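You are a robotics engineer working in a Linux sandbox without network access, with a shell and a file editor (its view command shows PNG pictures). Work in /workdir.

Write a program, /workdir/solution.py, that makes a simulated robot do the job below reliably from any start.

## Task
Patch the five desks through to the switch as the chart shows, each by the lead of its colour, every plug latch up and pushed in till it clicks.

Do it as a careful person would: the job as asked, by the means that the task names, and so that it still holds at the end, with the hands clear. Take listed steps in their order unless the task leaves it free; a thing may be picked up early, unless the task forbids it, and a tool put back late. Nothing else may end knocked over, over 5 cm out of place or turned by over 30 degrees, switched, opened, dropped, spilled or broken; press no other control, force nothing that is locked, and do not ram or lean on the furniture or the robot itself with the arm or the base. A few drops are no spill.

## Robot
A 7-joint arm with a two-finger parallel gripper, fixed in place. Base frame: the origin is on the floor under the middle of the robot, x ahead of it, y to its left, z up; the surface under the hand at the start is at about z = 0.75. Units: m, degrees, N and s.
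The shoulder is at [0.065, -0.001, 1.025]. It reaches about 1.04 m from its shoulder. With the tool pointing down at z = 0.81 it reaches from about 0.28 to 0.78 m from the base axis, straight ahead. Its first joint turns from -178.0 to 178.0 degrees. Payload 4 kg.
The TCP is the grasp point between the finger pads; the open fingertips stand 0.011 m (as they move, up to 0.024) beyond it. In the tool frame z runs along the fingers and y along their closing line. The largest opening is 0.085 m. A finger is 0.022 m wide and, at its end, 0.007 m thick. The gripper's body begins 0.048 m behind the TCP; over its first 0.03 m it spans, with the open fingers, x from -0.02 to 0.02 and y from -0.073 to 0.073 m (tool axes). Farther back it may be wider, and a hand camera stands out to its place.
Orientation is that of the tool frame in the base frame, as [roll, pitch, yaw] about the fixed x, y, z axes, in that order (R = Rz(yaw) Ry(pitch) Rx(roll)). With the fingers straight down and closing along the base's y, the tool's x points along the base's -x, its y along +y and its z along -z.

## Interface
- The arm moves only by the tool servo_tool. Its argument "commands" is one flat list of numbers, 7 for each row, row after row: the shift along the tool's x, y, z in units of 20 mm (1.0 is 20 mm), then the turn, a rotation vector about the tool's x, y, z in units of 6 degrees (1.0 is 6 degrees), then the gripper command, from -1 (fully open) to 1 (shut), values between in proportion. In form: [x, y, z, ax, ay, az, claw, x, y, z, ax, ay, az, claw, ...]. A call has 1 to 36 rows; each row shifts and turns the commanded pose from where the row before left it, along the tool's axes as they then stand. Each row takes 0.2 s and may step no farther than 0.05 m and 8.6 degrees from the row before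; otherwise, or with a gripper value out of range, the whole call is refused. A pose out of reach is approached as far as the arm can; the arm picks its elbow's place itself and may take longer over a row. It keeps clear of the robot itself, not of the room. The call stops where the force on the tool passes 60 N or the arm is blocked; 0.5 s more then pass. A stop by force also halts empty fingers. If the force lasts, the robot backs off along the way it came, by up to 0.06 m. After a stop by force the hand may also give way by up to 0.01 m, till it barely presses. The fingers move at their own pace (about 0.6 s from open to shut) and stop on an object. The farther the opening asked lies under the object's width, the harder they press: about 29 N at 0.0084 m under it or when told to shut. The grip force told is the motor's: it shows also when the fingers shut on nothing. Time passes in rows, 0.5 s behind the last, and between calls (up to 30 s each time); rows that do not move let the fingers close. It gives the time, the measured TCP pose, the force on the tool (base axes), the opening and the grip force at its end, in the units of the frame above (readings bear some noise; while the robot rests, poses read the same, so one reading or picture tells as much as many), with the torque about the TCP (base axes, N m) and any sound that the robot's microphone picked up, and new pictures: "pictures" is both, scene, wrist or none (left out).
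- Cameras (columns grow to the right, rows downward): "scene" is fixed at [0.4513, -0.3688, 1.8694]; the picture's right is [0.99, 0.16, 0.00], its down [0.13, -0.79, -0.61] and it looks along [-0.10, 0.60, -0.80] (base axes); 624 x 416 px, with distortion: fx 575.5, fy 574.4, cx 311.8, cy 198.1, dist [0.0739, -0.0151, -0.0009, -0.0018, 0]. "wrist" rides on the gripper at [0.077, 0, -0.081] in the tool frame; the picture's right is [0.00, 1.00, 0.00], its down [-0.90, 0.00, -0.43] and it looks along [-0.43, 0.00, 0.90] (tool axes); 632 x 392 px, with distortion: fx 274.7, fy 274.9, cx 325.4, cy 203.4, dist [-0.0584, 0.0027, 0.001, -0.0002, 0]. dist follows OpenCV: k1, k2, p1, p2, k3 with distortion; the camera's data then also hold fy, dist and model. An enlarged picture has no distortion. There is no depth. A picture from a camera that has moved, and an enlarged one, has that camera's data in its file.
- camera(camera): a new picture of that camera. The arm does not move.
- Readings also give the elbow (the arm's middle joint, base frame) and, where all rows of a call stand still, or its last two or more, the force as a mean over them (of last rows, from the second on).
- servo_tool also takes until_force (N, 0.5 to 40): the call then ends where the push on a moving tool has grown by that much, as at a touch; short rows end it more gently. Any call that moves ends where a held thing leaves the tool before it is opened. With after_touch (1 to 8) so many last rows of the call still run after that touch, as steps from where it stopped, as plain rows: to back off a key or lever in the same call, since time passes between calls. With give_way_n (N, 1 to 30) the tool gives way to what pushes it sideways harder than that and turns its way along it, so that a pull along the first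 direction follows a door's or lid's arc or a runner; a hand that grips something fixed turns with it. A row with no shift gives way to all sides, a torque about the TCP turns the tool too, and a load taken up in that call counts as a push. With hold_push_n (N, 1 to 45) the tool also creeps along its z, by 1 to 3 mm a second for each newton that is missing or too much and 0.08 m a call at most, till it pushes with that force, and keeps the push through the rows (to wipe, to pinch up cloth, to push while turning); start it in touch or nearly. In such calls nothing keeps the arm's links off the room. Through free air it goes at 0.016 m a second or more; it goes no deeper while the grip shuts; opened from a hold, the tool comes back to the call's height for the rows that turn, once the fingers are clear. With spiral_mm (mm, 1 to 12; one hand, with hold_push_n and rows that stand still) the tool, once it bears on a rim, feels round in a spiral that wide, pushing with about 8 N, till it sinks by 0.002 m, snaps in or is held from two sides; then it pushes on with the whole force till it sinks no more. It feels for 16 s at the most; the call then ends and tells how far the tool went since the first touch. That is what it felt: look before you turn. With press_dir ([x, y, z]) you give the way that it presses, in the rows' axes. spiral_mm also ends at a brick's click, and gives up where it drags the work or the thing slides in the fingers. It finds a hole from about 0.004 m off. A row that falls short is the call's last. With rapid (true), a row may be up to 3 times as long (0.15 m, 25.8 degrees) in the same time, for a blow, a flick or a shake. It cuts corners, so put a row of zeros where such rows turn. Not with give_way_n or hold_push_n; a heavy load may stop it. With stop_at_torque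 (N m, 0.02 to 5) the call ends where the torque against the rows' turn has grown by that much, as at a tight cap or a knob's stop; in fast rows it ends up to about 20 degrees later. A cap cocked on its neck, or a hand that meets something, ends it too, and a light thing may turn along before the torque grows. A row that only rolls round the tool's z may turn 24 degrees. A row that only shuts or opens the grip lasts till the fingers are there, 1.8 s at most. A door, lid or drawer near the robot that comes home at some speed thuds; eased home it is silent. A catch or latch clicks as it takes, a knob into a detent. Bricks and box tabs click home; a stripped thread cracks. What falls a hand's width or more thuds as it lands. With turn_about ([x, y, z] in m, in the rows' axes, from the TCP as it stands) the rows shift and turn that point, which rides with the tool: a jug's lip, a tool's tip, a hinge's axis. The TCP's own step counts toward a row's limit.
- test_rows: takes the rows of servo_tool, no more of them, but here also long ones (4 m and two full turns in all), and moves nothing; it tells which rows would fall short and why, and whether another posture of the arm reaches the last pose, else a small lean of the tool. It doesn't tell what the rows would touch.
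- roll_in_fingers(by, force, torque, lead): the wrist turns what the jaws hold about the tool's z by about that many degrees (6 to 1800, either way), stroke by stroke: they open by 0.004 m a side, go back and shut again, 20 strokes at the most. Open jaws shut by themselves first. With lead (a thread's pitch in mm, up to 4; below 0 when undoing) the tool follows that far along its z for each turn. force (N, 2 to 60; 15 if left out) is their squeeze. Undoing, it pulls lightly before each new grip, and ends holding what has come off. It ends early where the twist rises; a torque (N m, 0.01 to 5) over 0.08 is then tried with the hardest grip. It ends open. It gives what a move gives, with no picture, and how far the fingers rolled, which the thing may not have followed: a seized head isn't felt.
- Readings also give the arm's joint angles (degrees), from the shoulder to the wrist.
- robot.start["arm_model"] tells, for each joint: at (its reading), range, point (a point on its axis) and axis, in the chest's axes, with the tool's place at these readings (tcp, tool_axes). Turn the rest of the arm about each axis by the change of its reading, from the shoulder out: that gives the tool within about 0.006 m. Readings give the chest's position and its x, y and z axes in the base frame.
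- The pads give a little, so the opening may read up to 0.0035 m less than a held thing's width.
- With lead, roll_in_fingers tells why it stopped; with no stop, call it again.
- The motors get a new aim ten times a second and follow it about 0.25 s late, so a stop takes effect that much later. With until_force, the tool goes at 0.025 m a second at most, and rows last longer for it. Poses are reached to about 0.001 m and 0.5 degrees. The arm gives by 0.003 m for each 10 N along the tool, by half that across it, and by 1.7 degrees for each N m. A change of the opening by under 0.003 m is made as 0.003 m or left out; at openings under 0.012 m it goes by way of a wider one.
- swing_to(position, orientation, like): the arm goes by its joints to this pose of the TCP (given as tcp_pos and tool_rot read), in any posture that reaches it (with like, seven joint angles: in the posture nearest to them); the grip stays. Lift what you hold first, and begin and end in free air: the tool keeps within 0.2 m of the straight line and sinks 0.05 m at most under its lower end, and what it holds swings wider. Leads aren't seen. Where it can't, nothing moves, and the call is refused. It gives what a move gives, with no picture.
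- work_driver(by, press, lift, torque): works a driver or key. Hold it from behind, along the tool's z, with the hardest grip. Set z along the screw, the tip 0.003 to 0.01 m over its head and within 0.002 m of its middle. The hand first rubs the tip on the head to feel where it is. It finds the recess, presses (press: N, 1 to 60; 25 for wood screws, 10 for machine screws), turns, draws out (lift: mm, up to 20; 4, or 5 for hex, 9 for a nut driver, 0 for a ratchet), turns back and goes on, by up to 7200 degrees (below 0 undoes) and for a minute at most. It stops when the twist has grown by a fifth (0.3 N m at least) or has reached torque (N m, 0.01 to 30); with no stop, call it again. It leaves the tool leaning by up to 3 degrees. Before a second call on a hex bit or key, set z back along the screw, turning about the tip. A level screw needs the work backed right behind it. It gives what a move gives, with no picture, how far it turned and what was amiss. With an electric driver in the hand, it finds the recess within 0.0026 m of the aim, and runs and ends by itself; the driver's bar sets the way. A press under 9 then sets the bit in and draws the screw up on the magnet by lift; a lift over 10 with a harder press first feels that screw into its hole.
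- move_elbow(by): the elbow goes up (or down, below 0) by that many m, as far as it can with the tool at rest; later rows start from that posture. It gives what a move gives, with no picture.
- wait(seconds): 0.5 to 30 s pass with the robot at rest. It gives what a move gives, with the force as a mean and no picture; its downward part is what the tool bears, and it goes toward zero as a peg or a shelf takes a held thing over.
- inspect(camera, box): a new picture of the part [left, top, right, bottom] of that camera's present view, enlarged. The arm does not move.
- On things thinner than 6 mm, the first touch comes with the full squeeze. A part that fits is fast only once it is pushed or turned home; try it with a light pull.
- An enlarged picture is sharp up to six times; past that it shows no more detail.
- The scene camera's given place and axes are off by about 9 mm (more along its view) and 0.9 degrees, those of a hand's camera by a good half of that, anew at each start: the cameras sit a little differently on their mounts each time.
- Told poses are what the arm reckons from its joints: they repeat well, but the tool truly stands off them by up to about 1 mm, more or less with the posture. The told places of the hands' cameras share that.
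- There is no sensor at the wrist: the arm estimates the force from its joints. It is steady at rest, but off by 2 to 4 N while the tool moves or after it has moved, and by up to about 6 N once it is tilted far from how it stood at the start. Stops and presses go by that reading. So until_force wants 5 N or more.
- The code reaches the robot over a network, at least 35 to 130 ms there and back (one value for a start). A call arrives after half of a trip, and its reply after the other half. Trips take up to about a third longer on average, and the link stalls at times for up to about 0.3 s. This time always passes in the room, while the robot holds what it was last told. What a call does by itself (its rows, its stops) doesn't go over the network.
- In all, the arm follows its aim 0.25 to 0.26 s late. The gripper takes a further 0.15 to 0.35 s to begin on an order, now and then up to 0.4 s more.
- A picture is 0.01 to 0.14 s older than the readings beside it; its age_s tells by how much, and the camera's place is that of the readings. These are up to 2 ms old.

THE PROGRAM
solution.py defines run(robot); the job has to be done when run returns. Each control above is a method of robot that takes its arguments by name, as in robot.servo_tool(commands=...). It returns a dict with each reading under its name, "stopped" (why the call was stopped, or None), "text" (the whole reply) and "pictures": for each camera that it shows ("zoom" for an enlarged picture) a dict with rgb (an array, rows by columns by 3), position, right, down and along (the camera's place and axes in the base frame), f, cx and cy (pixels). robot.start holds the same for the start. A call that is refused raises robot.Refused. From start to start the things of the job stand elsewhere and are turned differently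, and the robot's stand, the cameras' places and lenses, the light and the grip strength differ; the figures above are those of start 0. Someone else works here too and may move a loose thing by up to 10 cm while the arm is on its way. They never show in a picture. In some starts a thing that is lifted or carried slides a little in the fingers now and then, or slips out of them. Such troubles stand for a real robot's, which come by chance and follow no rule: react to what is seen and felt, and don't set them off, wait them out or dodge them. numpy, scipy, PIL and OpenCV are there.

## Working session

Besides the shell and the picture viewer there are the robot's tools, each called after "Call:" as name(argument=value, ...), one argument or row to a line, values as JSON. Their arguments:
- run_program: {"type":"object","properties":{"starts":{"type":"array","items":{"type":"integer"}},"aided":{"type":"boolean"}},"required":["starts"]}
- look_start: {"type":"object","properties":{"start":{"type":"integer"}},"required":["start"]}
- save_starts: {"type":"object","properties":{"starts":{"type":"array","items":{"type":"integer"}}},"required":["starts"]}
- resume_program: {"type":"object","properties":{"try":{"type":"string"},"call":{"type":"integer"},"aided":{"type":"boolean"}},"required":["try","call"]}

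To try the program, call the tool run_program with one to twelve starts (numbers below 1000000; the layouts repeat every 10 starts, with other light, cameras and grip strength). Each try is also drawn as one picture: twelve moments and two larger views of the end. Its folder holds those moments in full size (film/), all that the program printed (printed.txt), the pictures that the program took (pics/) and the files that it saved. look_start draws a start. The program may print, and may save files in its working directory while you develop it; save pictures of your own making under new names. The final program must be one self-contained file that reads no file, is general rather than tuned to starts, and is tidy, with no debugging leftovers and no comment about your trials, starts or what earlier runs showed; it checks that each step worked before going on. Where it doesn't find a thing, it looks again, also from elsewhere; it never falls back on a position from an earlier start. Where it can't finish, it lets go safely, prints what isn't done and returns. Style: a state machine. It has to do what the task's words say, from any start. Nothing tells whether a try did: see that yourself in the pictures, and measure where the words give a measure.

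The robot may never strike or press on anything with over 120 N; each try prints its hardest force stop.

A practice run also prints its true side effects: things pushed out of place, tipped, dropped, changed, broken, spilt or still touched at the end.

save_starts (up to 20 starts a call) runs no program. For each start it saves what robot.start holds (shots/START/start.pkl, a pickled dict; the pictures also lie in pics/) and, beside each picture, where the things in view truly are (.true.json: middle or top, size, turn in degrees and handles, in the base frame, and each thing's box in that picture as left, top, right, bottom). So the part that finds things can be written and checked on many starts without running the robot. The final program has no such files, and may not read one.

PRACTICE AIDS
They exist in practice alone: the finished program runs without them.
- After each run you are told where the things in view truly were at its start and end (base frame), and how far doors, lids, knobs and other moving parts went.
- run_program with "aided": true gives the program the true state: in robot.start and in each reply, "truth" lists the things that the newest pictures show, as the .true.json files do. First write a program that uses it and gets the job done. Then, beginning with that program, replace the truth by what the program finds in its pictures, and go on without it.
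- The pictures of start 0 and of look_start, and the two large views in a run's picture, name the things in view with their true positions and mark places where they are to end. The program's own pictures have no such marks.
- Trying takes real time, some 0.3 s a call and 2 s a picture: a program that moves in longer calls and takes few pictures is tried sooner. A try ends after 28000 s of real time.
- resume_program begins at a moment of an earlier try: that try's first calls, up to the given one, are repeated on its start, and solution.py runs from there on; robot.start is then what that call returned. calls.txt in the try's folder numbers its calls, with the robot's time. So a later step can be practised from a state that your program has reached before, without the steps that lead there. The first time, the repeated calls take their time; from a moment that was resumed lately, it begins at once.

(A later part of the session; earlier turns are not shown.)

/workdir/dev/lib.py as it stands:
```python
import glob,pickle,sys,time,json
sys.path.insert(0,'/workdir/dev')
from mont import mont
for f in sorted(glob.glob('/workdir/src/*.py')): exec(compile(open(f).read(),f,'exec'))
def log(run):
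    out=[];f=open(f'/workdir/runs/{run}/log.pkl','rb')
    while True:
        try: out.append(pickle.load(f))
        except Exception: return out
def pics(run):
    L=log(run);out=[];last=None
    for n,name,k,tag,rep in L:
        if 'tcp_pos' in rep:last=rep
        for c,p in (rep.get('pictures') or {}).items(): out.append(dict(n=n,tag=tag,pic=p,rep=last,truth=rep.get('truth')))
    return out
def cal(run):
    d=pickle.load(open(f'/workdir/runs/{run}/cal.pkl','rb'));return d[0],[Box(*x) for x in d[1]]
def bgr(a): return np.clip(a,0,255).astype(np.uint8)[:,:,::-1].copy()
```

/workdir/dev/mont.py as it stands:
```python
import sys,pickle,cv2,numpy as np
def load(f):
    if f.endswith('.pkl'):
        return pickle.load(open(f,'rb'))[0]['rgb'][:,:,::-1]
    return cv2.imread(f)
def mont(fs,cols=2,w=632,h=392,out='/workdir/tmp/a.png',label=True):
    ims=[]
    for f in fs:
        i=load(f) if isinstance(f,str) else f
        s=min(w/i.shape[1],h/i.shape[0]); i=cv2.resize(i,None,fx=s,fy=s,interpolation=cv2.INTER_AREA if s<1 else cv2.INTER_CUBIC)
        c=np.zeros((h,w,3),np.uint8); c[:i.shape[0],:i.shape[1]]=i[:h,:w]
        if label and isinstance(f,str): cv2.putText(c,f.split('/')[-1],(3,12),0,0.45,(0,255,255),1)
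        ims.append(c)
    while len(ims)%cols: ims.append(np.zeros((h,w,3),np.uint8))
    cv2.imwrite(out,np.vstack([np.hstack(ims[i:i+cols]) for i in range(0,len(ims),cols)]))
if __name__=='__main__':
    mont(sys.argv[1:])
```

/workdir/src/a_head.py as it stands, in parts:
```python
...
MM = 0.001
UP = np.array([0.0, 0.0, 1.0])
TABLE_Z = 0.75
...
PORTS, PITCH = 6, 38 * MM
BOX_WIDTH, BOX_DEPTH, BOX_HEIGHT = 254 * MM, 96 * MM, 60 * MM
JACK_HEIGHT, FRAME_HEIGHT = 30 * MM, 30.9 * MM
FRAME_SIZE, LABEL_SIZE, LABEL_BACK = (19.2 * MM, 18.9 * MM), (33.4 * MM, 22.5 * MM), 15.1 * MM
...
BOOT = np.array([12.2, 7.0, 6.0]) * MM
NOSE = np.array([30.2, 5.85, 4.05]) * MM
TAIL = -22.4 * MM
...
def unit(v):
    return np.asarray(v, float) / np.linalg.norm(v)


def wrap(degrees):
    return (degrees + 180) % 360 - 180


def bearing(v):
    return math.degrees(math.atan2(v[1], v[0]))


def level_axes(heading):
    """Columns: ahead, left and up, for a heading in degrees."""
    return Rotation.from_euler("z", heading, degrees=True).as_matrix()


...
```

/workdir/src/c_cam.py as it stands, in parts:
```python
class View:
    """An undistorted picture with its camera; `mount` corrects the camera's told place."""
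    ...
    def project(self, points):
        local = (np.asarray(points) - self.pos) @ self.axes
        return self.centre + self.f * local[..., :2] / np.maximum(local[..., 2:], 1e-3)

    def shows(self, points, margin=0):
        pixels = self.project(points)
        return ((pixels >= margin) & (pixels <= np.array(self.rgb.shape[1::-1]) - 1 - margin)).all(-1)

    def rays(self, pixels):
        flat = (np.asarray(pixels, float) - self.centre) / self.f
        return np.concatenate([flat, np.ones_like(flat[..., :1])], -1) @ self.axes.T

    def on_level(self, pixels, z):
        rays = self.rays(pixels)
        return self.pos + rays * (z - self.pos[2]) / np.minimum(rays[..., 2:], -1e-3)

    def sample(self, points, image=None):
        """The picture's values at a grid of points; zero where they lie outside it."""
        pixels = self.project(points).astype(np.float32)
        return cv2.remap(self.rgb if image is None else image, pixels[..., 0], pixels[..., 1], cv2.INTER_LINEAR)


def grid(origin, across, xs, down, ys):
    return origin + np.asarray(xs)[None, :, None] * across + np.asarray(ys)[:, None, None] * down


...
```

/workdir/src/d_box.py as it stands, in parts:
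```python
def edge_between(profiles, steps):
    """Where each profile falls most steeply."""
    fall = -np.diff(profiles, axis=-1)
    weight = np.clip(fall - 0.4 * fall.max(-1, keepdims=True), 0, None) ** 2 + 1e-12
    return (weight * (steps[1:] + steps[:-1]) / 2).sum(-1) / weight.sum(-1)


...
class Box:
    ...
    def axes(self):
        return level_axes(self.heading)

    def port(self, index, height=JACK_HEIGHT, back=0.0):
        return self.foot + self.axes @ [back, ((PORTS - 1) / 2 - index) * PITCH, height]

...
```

View /workdir/tmp/a.png

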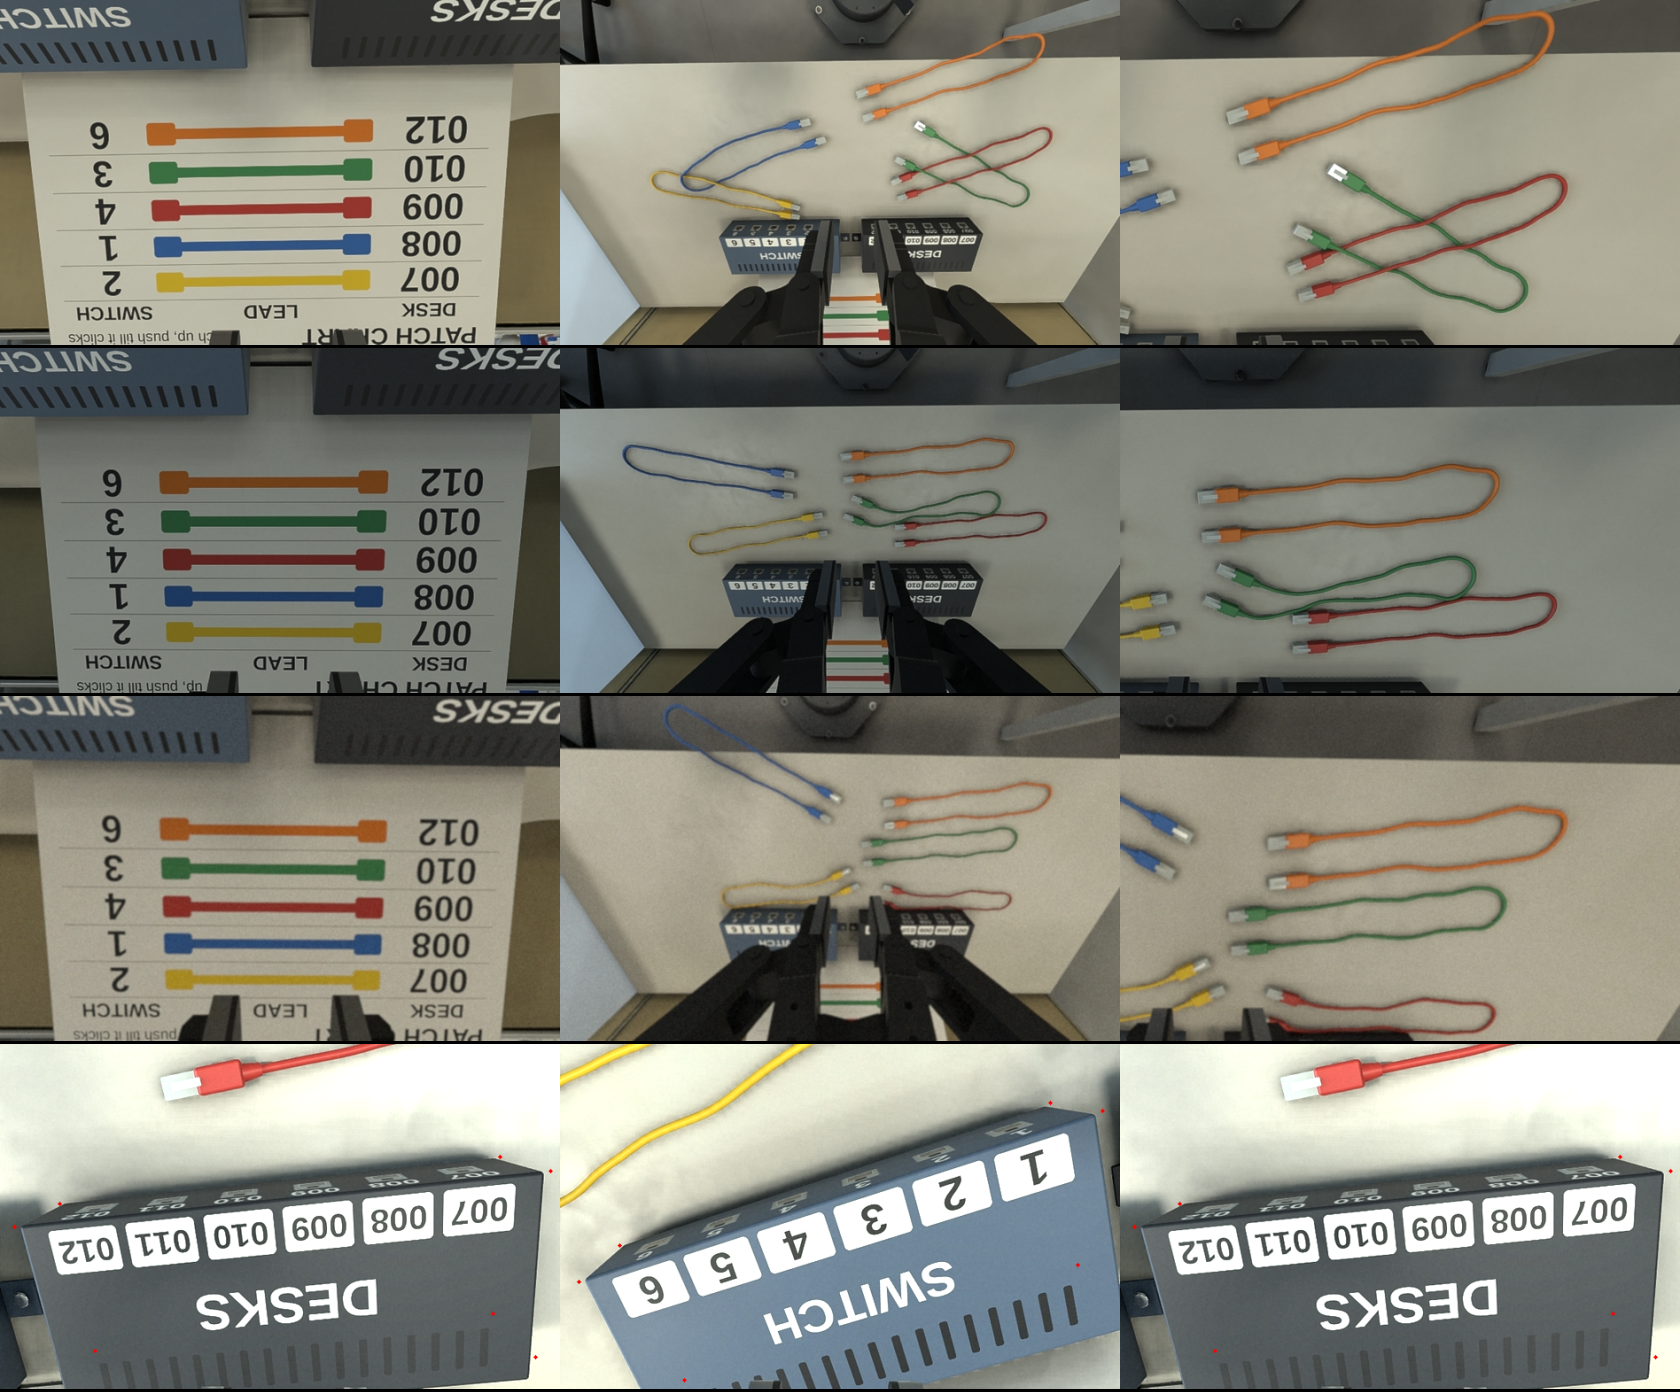

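```bash
cd /workdir/src; sed -i 's/BOX_WIDTH, BOX_DEPTH, BOX_HEIGHT = 254 \* MM, 96 \* MM/BOX_WIDTH, BOX_DEPTH, BOX_HEIGHT = 249 * MM, 105 * MM/' a_head.py
cat > e_read.py <<'EOF'
# The digits 0 to 9 in bold sans-serif type: 8 by 12 cells each, row by row, ink from 0 to 9.
DIGITS = [
]
DIGIT_SHAPES = np.array([[float(c) for c in digit] for digit in DIGITS])


def glyphs(patch):
    """The dark signs in a strip of light paper, left to right, as 8 by 12 cells of ink."""
    grey = cv2.GaussianBlur(patch.mean(2), (0, 0), 0.8)
    dark, light = np.percentile(grey, [2, 85])
    if dark > 0.65 * light:
        return []
    ink = np.clip((light - grey) / (light - dark), 0, 1)
    parts, _ = ndimage.label(ink > 0.55)
    signs = []
    for rows, columns in ndimage.find_objects(parts):
        height, width = rows.stop - rows.start, columns.stop - columns.start
        if height > 0.35 * len(grey) and columns.start > 0 and columns.stop < grey.shape[1]:
            cuts = np.linspace(columns.start, columns.stop, max(1, round(width / height / 0.76)) + 1).round().astype(int)
            signs += [(a, ink[rows, a:b]) for a, b in zip(cuts, cuts[1:])]
    return [cv2.resize(sign, (8, 12), interpolation=cv2.INTER_AREA).ravel() for _, sign in sorted(signs, key=lambda s: s[0])]


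def read_number(patch):
    """The number in the patch, or None if a sign is unclear."""
    text = ""
    for glyph in glyphs(patch):
        likeness = np.corrcoef(glyph, DIGIT_SHAPES)[0, 1:]
        second, best = np.sort(likeness)[-2:]
        if not (best > 0.8 and best > second + 0.03):
            return None
        text += str(likeness.argmax())
    return text or None


def label_patch(view, box, index):
    ahead, left, _ = box.axes.T
    points = grid(box.port(index, BOX_HEIGHT, LABEL_BACK), -left, np.arange(-16, 16, 0.2) * MM,
                  -ahead, np.arange(-10, 10, 0.2) * MM)
    return view.sample(points) if view.shows(points).all() else None


def read_labels(views, box):
    """The number on each port's label, by the vote of the views; None where it can't be read."""
    names = []
    for index in range(PORTS):
        patches = [label_patch(view, box, index) for view in views]
        votes = Counter(filter(None, (read_number(p) for p in patches if p is not None)))
        names.append(votes.most_common(1)[0][0] if votes else None)
    return names


def colour_of(rgb, white):
    """Hue in degrees, saturation and chroma, with `white` as the neutral."""
    hsv = cv2.cvtColor(np.float32(rgb / white), cv2.COLOR_RGB2HSV)
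    return hsv[..., 0], hsv[..., 1], hsv[..., 1] * hsv[..., 2]


def colour_name(hue):
    names = {0: "red", 24: "orange", 50: "yellow", 135: "green", 220: "blue", 285: "purple"}
    return names[min(names, key=lambda h: abs(wrap(h - hue)))]


def chart_bars(view, white, boxes):
    """The leads drawn on the chart, top row first: the two ends in the picture, and the hue."""
    rgb = cv2.GaussianBlur(view.rgb, (0, 0), 1.0)
    hue, saturation, chroma = colour_of(rgb, white)
    parts, _ = ndimage.label((saturation > 0.35) & (chroma > 0.1))
    bars = []
    for k, window in enumerate(ndimage.find_objects(parts), 1):
        pixels = np.argwhere(parts[window] == k)[:, ::-1] + [window[1].start, window[0].start]
        if len(pixels) < 250:
            continue
        middle = pixels.mean(0)
        way = np.linalg.eigh(np.cov(pixels.T))[1][:, 1]
        way *= np.sign(view.axes[:, :2] @ way @ -boxes[0].axes[:, 1])
        along, across = (pixels - middle) @ way, (pixels - middle) @ [-way[1], way[0]]
        behind = (view.on_level(middle, TABLE_Z + BOX_HEIGHT) - boxes[0].foot) @ boxes[0].axes[:, 0] > BOX_DEPTH
        ends = middle + np.outer([along.min(), along.max()], way)
        whole = (ends > 4).all() and (ends < np.array(parts.shape[::-1]) - 5).all()
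        if behind and whole and np.ptp(along) > 5 * np.ptp(across):
            turns = np.exp(1j * np.radians(hue[pixels[:, 1], pixels[:, 0]]))
            bars.append((ends, math.degrees(np.angle(turns.mean())) % 360))
    if not bars:
        return []
    lengths = np.array([np.linalg.norm(ends[1] - ends[0]) for ends, _ in bars])
    bars = [bar for bar, length in zip(bars, lengths) if abs(length / np.median(lengths) - 1) < 0.2]
    return sorted(bars, key=lambda bar: -unit(view.rays(bar[0].mean(0)))[2])


def chart_patches(view, bars):
    """For each bar, the strips of the chart to its left and right."""
    flat = np.array([[x, 50 * row + 25] for row in range(len(bars)) for x in (160, 440)], np.float32)
    warp, _ = cv2.findHomography(np.concatenate([ends for ends, _ in bars]).astype(np.float32), flat)
    sheet = cv2.warpPerspective(view.rgb, warp, (600, 50 * len(bars)), borderMode=cv2.BORDER_REPLICATE)
    return [(sheet[50 * row + 2:50 * row + 48, 25:152], sheet[50 * row + 2:50 * row + 48, 448:555])
            for row in range(len(bars))]


def read_chart(view, white, boxes):
    """The chart's rows: the desk, the lead's hue, the switch port."""
    bars = chart_bars(view, white, boxes)
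    if len(bars) < 3:
        return []
    return [(read_number(left), hue, read_number(right)) for (_, hue), (left, right) in zip(bars, chart_patches(view, bars))]


def table_colour(view, boxes):
    """The bare table in front of the boxes serves as the neutral colour."""
    ahead, left, _ = boxes[0].axes.T
    points = grid((boxes[0].foot + boxes[1].foot) / 2, left, np.arange(-0.3, 0.3, 0.005), ahead, np.arange(-0.25, -0.05, 0.005))
    return np.median(view.sample(points)[view.shows(points)], 0)


EOF
cd ../dev; python3 - <<'EOF'
exec(open('lib.py').read())
G={str(i):[] for i in range(10)};ims=[];CH=[]
for r in ['007_start2','007_start4','007_start7','007_start9']:
    P=pics(r);m,B=cal(r);V=[View(p['pic'],m) for p in P]
    for b,names in zip(B,(['007','008','009','010','011','012'],list('123456'))):
        for i,n in enumerate(names):
            for v in V[:-4]:
                p=label_patch(v,b,i)
                if p is None: continue
                g=glyphs(p)
                if len(g)==len(n):
                    for c,x in zip(n,g):G[c].append(x)
    w=table_colour(V[-3],B);bars=chart_bars(V[-4],w,B);print(w,[round(h) for _,h in bars])
    ps=chart_patches(V[-4],bars);ims.append(bgr(np.vstack([np.hstack(p) for p in ps])))
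    for (l,rr),a,b in zip(ps,['007','008','009','010','012'],'21436'):
        CH+=list(zip(a,glyphs(l)))+list(zip(b,glyphs(rr)))
T=np.array([np.median(G[c],0) for c in '0123456789']);print([len(G[c]) for c in G])
ims.append(bgr(np.repeat(np.hstack([t.reshape(12,8) for t in T])[...,None],3,2)*255))
for c,g in CH:
    l=np.corrcoef(g,T)[0,1:];o=np.argsort(-l)
    if str(o[0])!=c or l[o[0]]<0.95 or l[o[0]]-l[o[1]]<0.1:print(c,o[:2],np.round(l[o[:2]],2))
s=open('../src/e_read.py').read()
s=s.replace('DIGITS = [\n]','DIGITS = [\n'+''.join('    "'+''.join(str(int(round(x*9))) for x in t)+'",\n' for t in T)+']')
open('../src/e_read.py','w').write(s)
mont(ims,5,300,300)
EOF
python3 - <<'EOF'
exec(open('/workdir/dev/lib.py').read())
for r in ['007_start2','007_start4','007_start7','007_start9']:
    P=pics(r);m,B=cal(r);V=[View(p['pic'],m) for p in P]
    print([read_labels(V[:-4],b) for b in B],read_chart(V[-4],table_colour(V[-3],B),B))
EOF
```

```text
[181.15625 178.      158.86719] [49, 218, 2, 137, 26]
[126.625    128.24707  117.632324] [49, 218, 0, 143, 25]
[153.05762 156.28125 149.63184] [48, 218, 1, 139, 25]
[170.20117 163.80371 143.95996] [48, 219, 2, 138, 25]
[212, 105, 39, 16, 17, 17, 17, 22, 20, 21]
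[['007', '008', '009', '010', '011', '012'], ['1', '2', '3', '4', '5', '6']] [('007', 48.68389110184214, '2'), ('008', 218.32820257521718, '1'), ('009', 2.204512710286962, '4'), ('010', 137.10388985128336, '3'), ('012', 25.51638291832642, '6')]
[['007', '008', '009', '010', '011', '012'], ['1', '2', '3', '4', '5', '6']] [('007', 48.72278219897619, '2'), ('008', 218.47061201941196, '1'), ('009', 0.4810120702341812, '4'), ('010', 143.2445714245833, '3'), ('012', 25.449399253136107, '6')]
[['007', '008', '009', '010', '011', '012'], ['1', '2', '3', '4', '5', '6']] [('007', 48.035217791082275, '2'), ('008', 218.0899519165888, '1'), ('009', 1.4937442287918057, '4'), ('010', 138.90302998055643, '3'), ('012', 24.722206087677776, '6')]
[['007', '008', '009', '010', '011', '012'], ['1', '2', '3', '4', '5', '6']] [('007', 48.17828293343736, '2'), ('008', 218.97334126308155, '1'), ('009', 1.8551745743370203, '4'), ('010', 137.54927282668154, '3'), ('012', 24.666673234630988, '6')]
```

View /workdir/tmp/a.png

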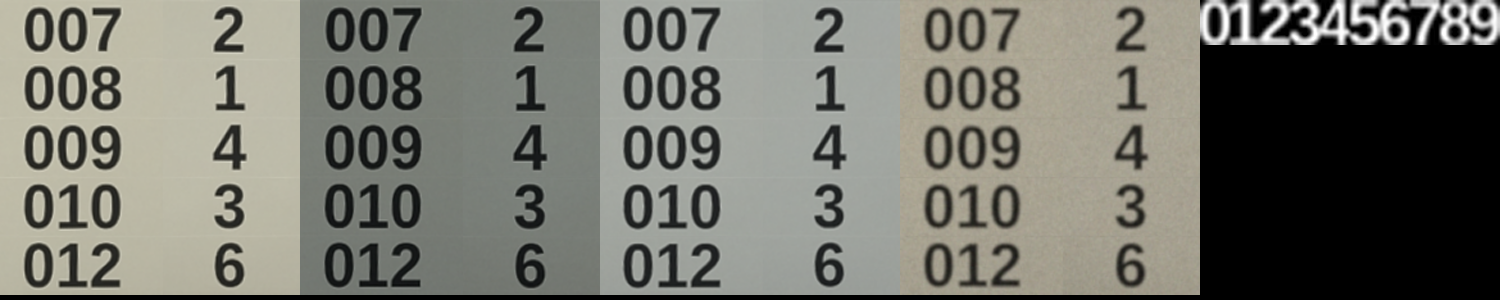

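```bash
cd /workdir/src; sed -i 's/50 \* row + 25\]/50 * row + 27]/' e_read.py
cat > f_plug.py <<'EOF'
BARE, HIDDEN = -1, -2


class Palette:
    """Tells the leads apart by the hues that the chart gives them."""

    def __init__(self, white, hues):
        self.white, self.hues = white, np.array(hues)

    def classify(self, view):
        """For each pixel the lead that it shows, or BARE."""
        hue, saturation, chroma = colour_of(cv2.GaussianBlur(view.rgb, (0, 0), 0.7), self.white)
        off = np.abs(wrap(hue[..., None] - self.hues))
        lead = off.argmin(2)
        # Green is the palest lead, and shadows tend to blue.
        least = np.where(np.abs(self.hues - 140) < 40, 0.2, 0.3)[lead]
        vivid = (off.min(2) < 30) & (saturation > least) & (chroma > 0.07)
        leads = np.full(lead.shape, BARE, np.int16)
        for k in range(len(self.hues)):
            own = np.where(vivid & (lead == k), chroma, 0)
            leads[own > 0.48 * cv2.dilate(own, np.ones((7, 7)))] = k
        return leads


def paint_hull(image, pixels, value):
    hull = cv2.convexHull(np.clip(pixels, -5000, 5000).round().astype(np.int32))
    cv2.fillConvexPoly(image, hull, value)


def block(middle, axes, low, high):
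    """The eight corners of a cuboid that is given in local coordinates."""
    return middle + np.array([[x, y, z] for x in (low[0], high[0]) for y in (low[1], high[1])
                              for z in (low[2], high[2])]) @ axes.T


@dataclass(eq=False)
class Plug:
    lead: int
    pos: np.ndarray
    axes: np.ndarray
    score: float = 0.0

    @property
    def heading(self):
        return bearing(self.axes[:, 0])

    def at(self, x, y=0.0, z=0.0):
        return self.pos + self.axes @ [x, y, z]

    def hull(self, margin=0.0):
        return block(self.pos, self.axes, np.array([TAIL, -BOOT[1], -BOOT[2]]) - margin,
                     np.array([NOSE[0], BOOT[1], BOOT[2]]) + margin)


class Plan:
    """The table from above: which lead lies where."""

    def __init__(self, views, palette, boxes, seated, middle, axes, reach, cell):
        self.middle, self.axes, self.cell = np.append(middle[:2], boxes[0].foot[2] + 7 * MM), axes, cell
        xs, ys = (np.arange(-r, r, cell) for r in reach)
        self.corner = np.array([xs[0], ys[0]])
        points = grid(self.middle, axes[:, 0], xs, axes[:, 1], ys)
        self.leads = np.full(points.shape[:2], HIDDEN, np.int16)
        for view in views:
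            leads = palette.classify(view)
            for solid in [box.corners() for box in boxes] + [plug.hull(1.5 * MM) for plug in seated]:
                paint_hull(leads, view.project(solid), HIDDEN)
            pixels = view.project(points).astype(np.float32)
            seen = cv2.remap(leads, pixels[..., 0], pixels[..., 1], cv2.INTER_NEAREST, borderValue=HIDDEN)
            self.leads = np.where(self.leads == HIDDEN, seen, self.leads)
        behind = (points - boxes[0].foot) @ boxes[0].axes[:, 0] > BOX_DEPTH
        self.leads[behind] = HIDDEN
        self.plugs = [plug for lead in range(len(palette.hues)) for plug in self.search(lead)]

    def cells(self, points):
        return ((np.asarray(points) - self.middle) @ self.axes[:, :2] - self.corner) / self.cell

    def lookup(self, points, image=None):
        image = self.leads if image is None else image
        column, row = np.moveaxis(np.round(self.cells(points)).astype(int), -1, 0)
        return image[np.clip(row, 0, image.shape[0] - 1), np.clip(column, 0, image.shape[1] - 1)]

    def search(self, lead):
        """The plugs of one lead: a coloured boot, its tail behind, and no colour beside or ahead."""
        def patch(xs, ys):
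            return np.array([[x, y, 0] for x in xs for y in ys]) * MM

        own = cv2.GaussianBlur(np.float32(self.leads == lead), (0, 0), 0.9 * MM / self.cell)
        maybe = own + 0.5 * cv2.GaussianBlur(np.float32((self.leads != lead) & (self.leads != BARE)), (0, 0), 0.9 * MM / self.cell)
        size, stride = round(11 * MM / self.cell), round(1.5 * MM / self.cell)
        likely = (cv2.blur(maybe, (size, size)) > 0.62) & (cv2.blur(own, (2 * size, 2 * size)) > 0.2)
        spots = (np.argwhere(likely[::stride, ::stride])[:, ::-1] * stride * self.cell + self.corner) @ self.axes[:, :2].T + self.middle
        if not len(spots):
            return []
        parts = [(patch(range(-10, 11, 4), (-5.5, -2, 2, 5.5)), maybe, 1.0),
                 (patch(range(-30, -13, 3), (-1, 1)), maybe, 0.4),
                 (patch((15.5, 19, 23, 27), (-4, 0, 4)), own, -0.5),
                 (patch((-9, -3, 3, 9), (-10, 10)), own, -0.5),
                 (patch((-19, -23), (-6.5, 6.5)), own, -0.3)]
        headings = np.arange(0, 360, 5)
        scores = np.array([sum(weight * self.lookup(spots[:, None] + points @ level_axes(heading).T, image).mean(1)
                               for points, image, weight in parts) for heading in headings]) / 1.4
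        plugs = []
        while scores.max() > 0.58:
            turn, spot = np.unravel_index(scores.argmax(), scores.shape)
            plugs.append(Plug(lead, spots[spot] - UP * MM, level_axes(headings[turn]), scores.max()))
            local = (spots - spots[spot]) @ plugs[-1].axes
            scores[:, (np.abs(local[:, 0]) < 24 * MM) & (np.abs(local[:, 1]) < 10 * MM)] = 0
        return plugs


def boot_shapes():
    """Points on the skin of the boot, of its tail and of the first bit of cable: three convex parts."""
    radius = 1.5 * MM
    ball = np.array([unit(np.array(v) - 1.0) for v in np.ndindex(3, 3, 3) if v != (1, 1, 1)]) * radius
    boot = (block(np.zeros(3), np.eye(3), radius - BOOT, BOOT - radius)[:, None] + ball).reshape(-1, 3)
    turn = np.linspace(0, 2 * np.pi, 16, endpoint=False)

    def ring(x, r):
        return np.column_stack([np.full(16, x), r * np.cos(turn), r * np.sin(turn)])

    return [boot, np.vstack([ring(-BOOT[0], 4.8 * MM), ring(TAIL, 3.2 * MM)]),
            np.vstack([ring(TAIL, 2.3 * MM), ring(TAIL - 12 * MM, 2.3 * MM)])]


BOOT_SHAPES = boot_shapes()


def outside(pixels, shape):
    """How far the pixels lie outside the convex hull of the shape; below zero inside."""
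    hull = shape[cv2.convexHull(shape.astype(np.float32), returnPoints=False)[:, 0]]
    edge = np.roll(hull, -1, 0) - hull
    normal = edge[:, ::-1] * [1, -1] / np.linalg.norm(edge, axis=1, keepdims=True)
    return (pixels @ normal.T - (hull * normal).sum(1)).max(1)


def fit_plug(view, leads, guess, spread, reach=2.5 * MM, nose=None):
    """Fits the plug's outline to that of its colour in the picture.  `spread` is how far the guess
    may be off (three shifts, three turns, in its own axes); `nose` may give the pixels of the upper
    corners of its tip.  The score is the share of the boot's outline that the picture bears out."""
    def posed(x):
        return Plug(guess.lead, guess.at(*x[:3]), guess.axes @ Rotation.from_rotvec(x[3:]).as_matrix())

    def distances(x, pixels):
        plug = posed(x)
        return np.min([outside(pixels, view.project(plug.pos + s @ plug.axes.T)) for s in BOOT_SHAPES], 0) + 0.5

    def residuals(x, pixels, scale):
        parts = [distances(x, pixels) / scale, 3 * x / spread]
        if nose is not None:
            miss = view.project([posed(x).at(NOSE[0], y, NOSE[2]) for y in (NOSE[1], -NOSE[1])]) - nose
            parts.append(np.tile(miss.ravel(), 40) / scale)
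        return np.concatenate(parts)

    own = np.uint8(leads == guess.lead)
    outlines, _ = cv2.findContours(cv2.morphologyEx(own, cv2.MORPH_CLOSE, np.ones((3, 3))), cv2.RETR_EXTERNAL, cv2.CHAIN_APPROX_NONE)
    if not outlines:
        return Plug(guess.lead, guess.pos, guess.axes)
    rim = np.concatenate(outlines)[:, 0]
    foreign = cv2.dilate(np.uint8((leads >= 0) & (leads != guess.lead)), np.ones((5, 5)))
    rim = rim[(foreign[rim[:, 1], rim[:, 0]] == 0) & (rim > 0).all(1) & (rim < np.array(own.shape[::-1]) - 1).all(1)].astype(float)
    pixel = np.linalg.norm(guess.pos - view.pos) / view.f
    x = np.zeros(6)
    for limit in (reach, reach / 2, 0.7 * MM):
        near = rim[np.abs(distances(x, rim)) * pixel < limit]
        x = least_squares(residuals, x, args=(near, max(0.8, limit / pixel / 5)), loss="cauchy",
                          x_scale=np.repeat([MM, 0.05], 3), diff_step=None, max_nfev=12).x
    plug = posed(x)
    outline = cv2.convexHull(view.project(plug.pos + BOOT_SHAPES[0] @ plug.axes.T).astype(np.float32))
    on_boot = np.abs(outside(rim, outline[:, 0].astype(float)) + 0.5) * pixel < 0.5 * MM
    plug.score = on_boot.sum() / cv2.arcLength(outline, True)
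    return plug


def latch_notch(view, leads, plug):
    """How deep the grey latch reaches into the boot's colour, seen from above."""
    xs, ys = np.arange(6, 16, 0.1) * MM, np.array([-4.5, -4, -3.5, -1, 0, 1, 3.5, 4, 4.5]) * MM
    own = view.sample(grid(plug.at(0, 0, BOOT[2]), plug.axes[:, 0], xs, plug.axes[:, 1], ys), np.float32(leads == plug.lead))
    front = np.array([xs[np.nonzero(row > 0.5)[0][-1]] if row.max() > 0.5 else xs[0] for row in own])
    left, middle, right = np.median(front.reshape(3, 3), 1)
    return min(left, right) - middle


def nose_corners(view, plug):
    """The upper corners of the nose's tip in the picture, where it stands out against a dark box."""
    grey = view.rgb.mean(2)
    top, (ahead, left, _) = plug.at(0, 0, NOSE[2]), plug.axes.T
    steps, inside = np.arange(-3.5, 3.5, 0.05) * MM, np.arange(-4.5, 4.6, 0.5) * MM
    profile = view.sample(grid(top, ahead, NOSE[0] + steps, left, inside), grey).mean(0)
    if profile[:20].mean() < 1.4 * profile.min():
        return None
    tip = NOSE[0] + edge_between(ndimage.gaussian_filter1d(profile, 2), steps)
    steps, inside = np.arange(-1.2, 1.2, 0.03) * MM, tip - np.arange(1, 4, 0.25) * MM
    corners = []
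    for side in (left, -left):
        profile = view.sample(grid(top, side, NOSE[1] + steps, ahead, inside), grey).mean(0)
        corners.append(top + ahead * tip + side * (NOSE[1] + edge_between(ndimage.gaussian_filter1d(profile, 2), steps)))
    return view.project(corners)


def locate_jack(view, box, index):
    """The middle of the jack's opening in this picture, or None if it isn't there to be seen."""
    def pattern(y, z):
        frame = (np.abs(y) < FRAME_SIZE[0] / 2) & (np.abs(z + JACK_HEIGHT - FRAME_HEIGHT) < FRAME_SIZE[1] / 2)
        opening = (np.abs(y) < 6.55 * MM) & (np.abs(z) < 4.55 * MM)
        notch = (np.abs(y) < 2.85 * MM) & (np.abs(z - 6.6 * MM) < 1.3 * MM)
        return cv2.GaussianBlur(np.float32(frame & ~opening & ~notch), (0, 0), 1.5)

    cell, play = 0.1 * MM, 40
    ys, zs = np.arange(-75 - play, 76 + play) * cell, np.arange(-20 - play, 119 + play) * cell
    seen = view.sample(grid(box.port(index), box.axes[:, 1], ys, UP, zs), np.log(view.rgb.mean(2) + 8))
    likeness = cv2.matchTemplate(seen, pattern(*np.meshgrid(ys[play:-play], zs[play:-play])), cv2.TM_CCOEFF_NORMED)
    _, best, _, (column, row) = cv2.minMaxLoc(likeness)
    return box.port(index) + (box.axes[:, 1] * (column - play) + UP * (row - play)) * cell if best > 0.6 else None


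EOF
cd ../dev; cat >> lib.py <<'EOF'
COL=[(0,200,230),(200,80,20),(30,30,200),(60,160,40),(0,120,255)]
def draw_plan(pl):
    im=np.full(pl.leads.shape+(3,),200,np.uint8);im[pl.leads==HIDDEN]=60
    for k in range(5):im[pl.leads==k]=COL[k]
    for p in pl.plugs:
        q=pl.cells([p.at(x,y) for x,y in((-BOOT[0],-BOOT[1]),(BOOT[0],-BOOT[1]),(NOSE[0],0),(BOOT[0],BOOT[1]),(-BOOT[0],BOOT[1]))])
        cv2.polylines(im,[q.round().astype(np.int32)],True,(0,0,0))
    im=np.ascontiguousarray(im.transpose(1,0,2)[::-1,::-1])
    return im
def draw_plug(im,v,p,col=(0,255,255)):
    for s in BOOT_SHAPES+[block(np.zeros(3),np.eye(3),[BOOT[0],-NOSE[1],NOSE[2]],NOSE)]:
        h=cv2.convexHull(v.project(p.pos+s@p.axes.T).astype(np.float32))
        cv2.polylines(im,[(h*16).astype(np.int32)],True,col,1,cv2.LINE_AA,4)
    return im
EOF
python3 - <<'EOF'
exec(open('/workdir/dev/lib.py').read())
ims=[]
for r in ['007_start2','007_start4','007_start7','007_start9']:
    P=pics(r);m,B=cal(r);V=[View(p['pic'],m) for p in P]
    w=table_colour(V[-3],B);pal=Palette(w,[h for _,h,_ in read_chart(V[-4],w,B)])
    mid=(B[0].foot+B[1].foot)/2;t=time.time()
    pl=Plan(V[-2:]+[V[-3]],pal,B,[],mid-B[0].axes[:,0]*0.15,B[0].axes,(0.22,0.46),MM);print(time.time()-t)
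    T=[t for t in P[-3]['truth'] if 'plug' in t['name']]
    for p in pl.plugs:
        c=p.at(0.004);t=min(T,key=lambda t:np.linalg.norm(t['centre']-c))
        print(p.lead,t['name'],round(p.score,2),np.round((c-t['centre'])@p.axes*1e3,1),round(wrap(p.heading-t['yaw']-90)))
    ims.append(draw_plan(pl))
mont(ims,2,920,440)
EOF
```

```text
0.349621057510376
0 yellow plug 0.82 [-3.3 -1.4  0.3] -4
0 yellow plug 0.79 [-3.6 -3.4  0.3] -8
0 yellow plug 0.6 [268.8  53.6   0.3] -179
1 blue plug 0.95 [-2.1 -0.4  0.3] -1
1 blue plug 0.93 [-1.7  0.   0.3] -3
2 red plug 0.85 [-0.7 -0.7  0.3] 2
2 red plug 0.81 [-2.3  2.7 -0.7] 5
3 green plug 0.9 [-4.   2.  -1.7] 1
3 green plug 0.9 [-2.8 -0.5  0.3] -1
4 orange plug 0.94 [-1.3 -0.4  0.3] -2
4 orange plug 0.94 [-1.3 -0.7  0.3] -2
0.3276214599609375
0 yellow plug 0.95 [-1.6 -0.7  0.2] -1
0 yellow plug 0.93 [-3.3 -0.7  0.2] -1
1 blue plug 0.94 [-1.4 -1.5  0.2] 0
1 blue plug 0.93 [-2.7 -0.7  0.2] 0
2 red plug 0.92 [-2.8  2.   0.2] 5
2 red plug 0.83 [-1.6 -0.4  0.2] 0
3 green plug 0.91 [-0.7  1.6  0.2] 4
3 green plug 0.91 [ 0.9 -0.1  0.2] -1
4 orange plug 0.94 [0.3 1.4 0.2] 0
4 orange plug 0.92 [1.8 1.6 0.2] 0
0.3297159671783447
0 yellow plug 0.89 [-4.9  0.2 -0.3] 0
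0 yellow plug 0.85 [-3.1 -1.4 -0.3] -5
0 yellow plug 0.74 [59.2 -1.7 -0.3] -180
0 yellow plug 0.74 [-118.1  -81.5   -0.3] -30
0 yellow plug 0.73 [88.9  6.7 -0.3] 170
0 yellow plug 0.63 [174.7  17.5  -0.3] 175
0 yellow plug 0.61 [251.7 105.8  -0.3] 150
1 blue plug 0.95 [-1.  -0.1 -0.3] 0
1 blue plug 0.94 [-1.1 -0.4 -0.3] 0
2 red plug 0.89 [-2.   0.7 -0.3] 1
2 red plug 0.86 [-3.6  0.5 -0.3] 1
2 red plug 0.73 [84.4 -2.3 -0.3] -174
2 red plug 0.71 [109.8  -6.7  -0.3] -169
3 green plug 0.96 [-0.2  0.4 -0.3] 2
3 green plug 0.92 [-1.2  0.  -0.3] 2
4 orange plug 0.93 [-3.1  0.8 -0.3] 3
4 orange plug 0.92 [-2.1  0.6 -0.3] 3
0.31415748596191406
0 yellow plug 0.94 [-3.6 -0.2  0.7] -3
0 yellow plug 0.91 [-0.5  0.9  0.7] -3
0 yellow plug 0.74 [239.1  27.8   0.7] 167
0 yellow plug 0.64 [209.1  14.    0.7] 172
0 yellow plug 0.6 [264.8  23.3   0.7] 167
1 blue plug 0.93 [-2.5 -1.2  0.7] -2
1 blue plug 0.91 [-3.5  0.3  0.7] 3
1 blue plug 0.61 [236.   24.1   0.7] 173
2 red plug 0.9 [-5.1  0.5  0.7] 4
2 red plug 0.7 [-106.7   69.9    0.7] 29
2 red plug 0.69 [28.8  6.6  0.7] 164
2 red plug 0.6 [ 3.6 -6.3  0.7] -16
2 red plug 0.59 [152.7 -34.5   0.7] -166
3 green plug 0.92 [-2.  -2.1  0.7] -1
3 green plug 0.91 [-0.4  0.2  0.7] 4
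4 orange plug 0.96 [-1.1 -0.2  0.7] 3
4 orange plug 0.95 [-1.6 -0.   0.7] 3
```

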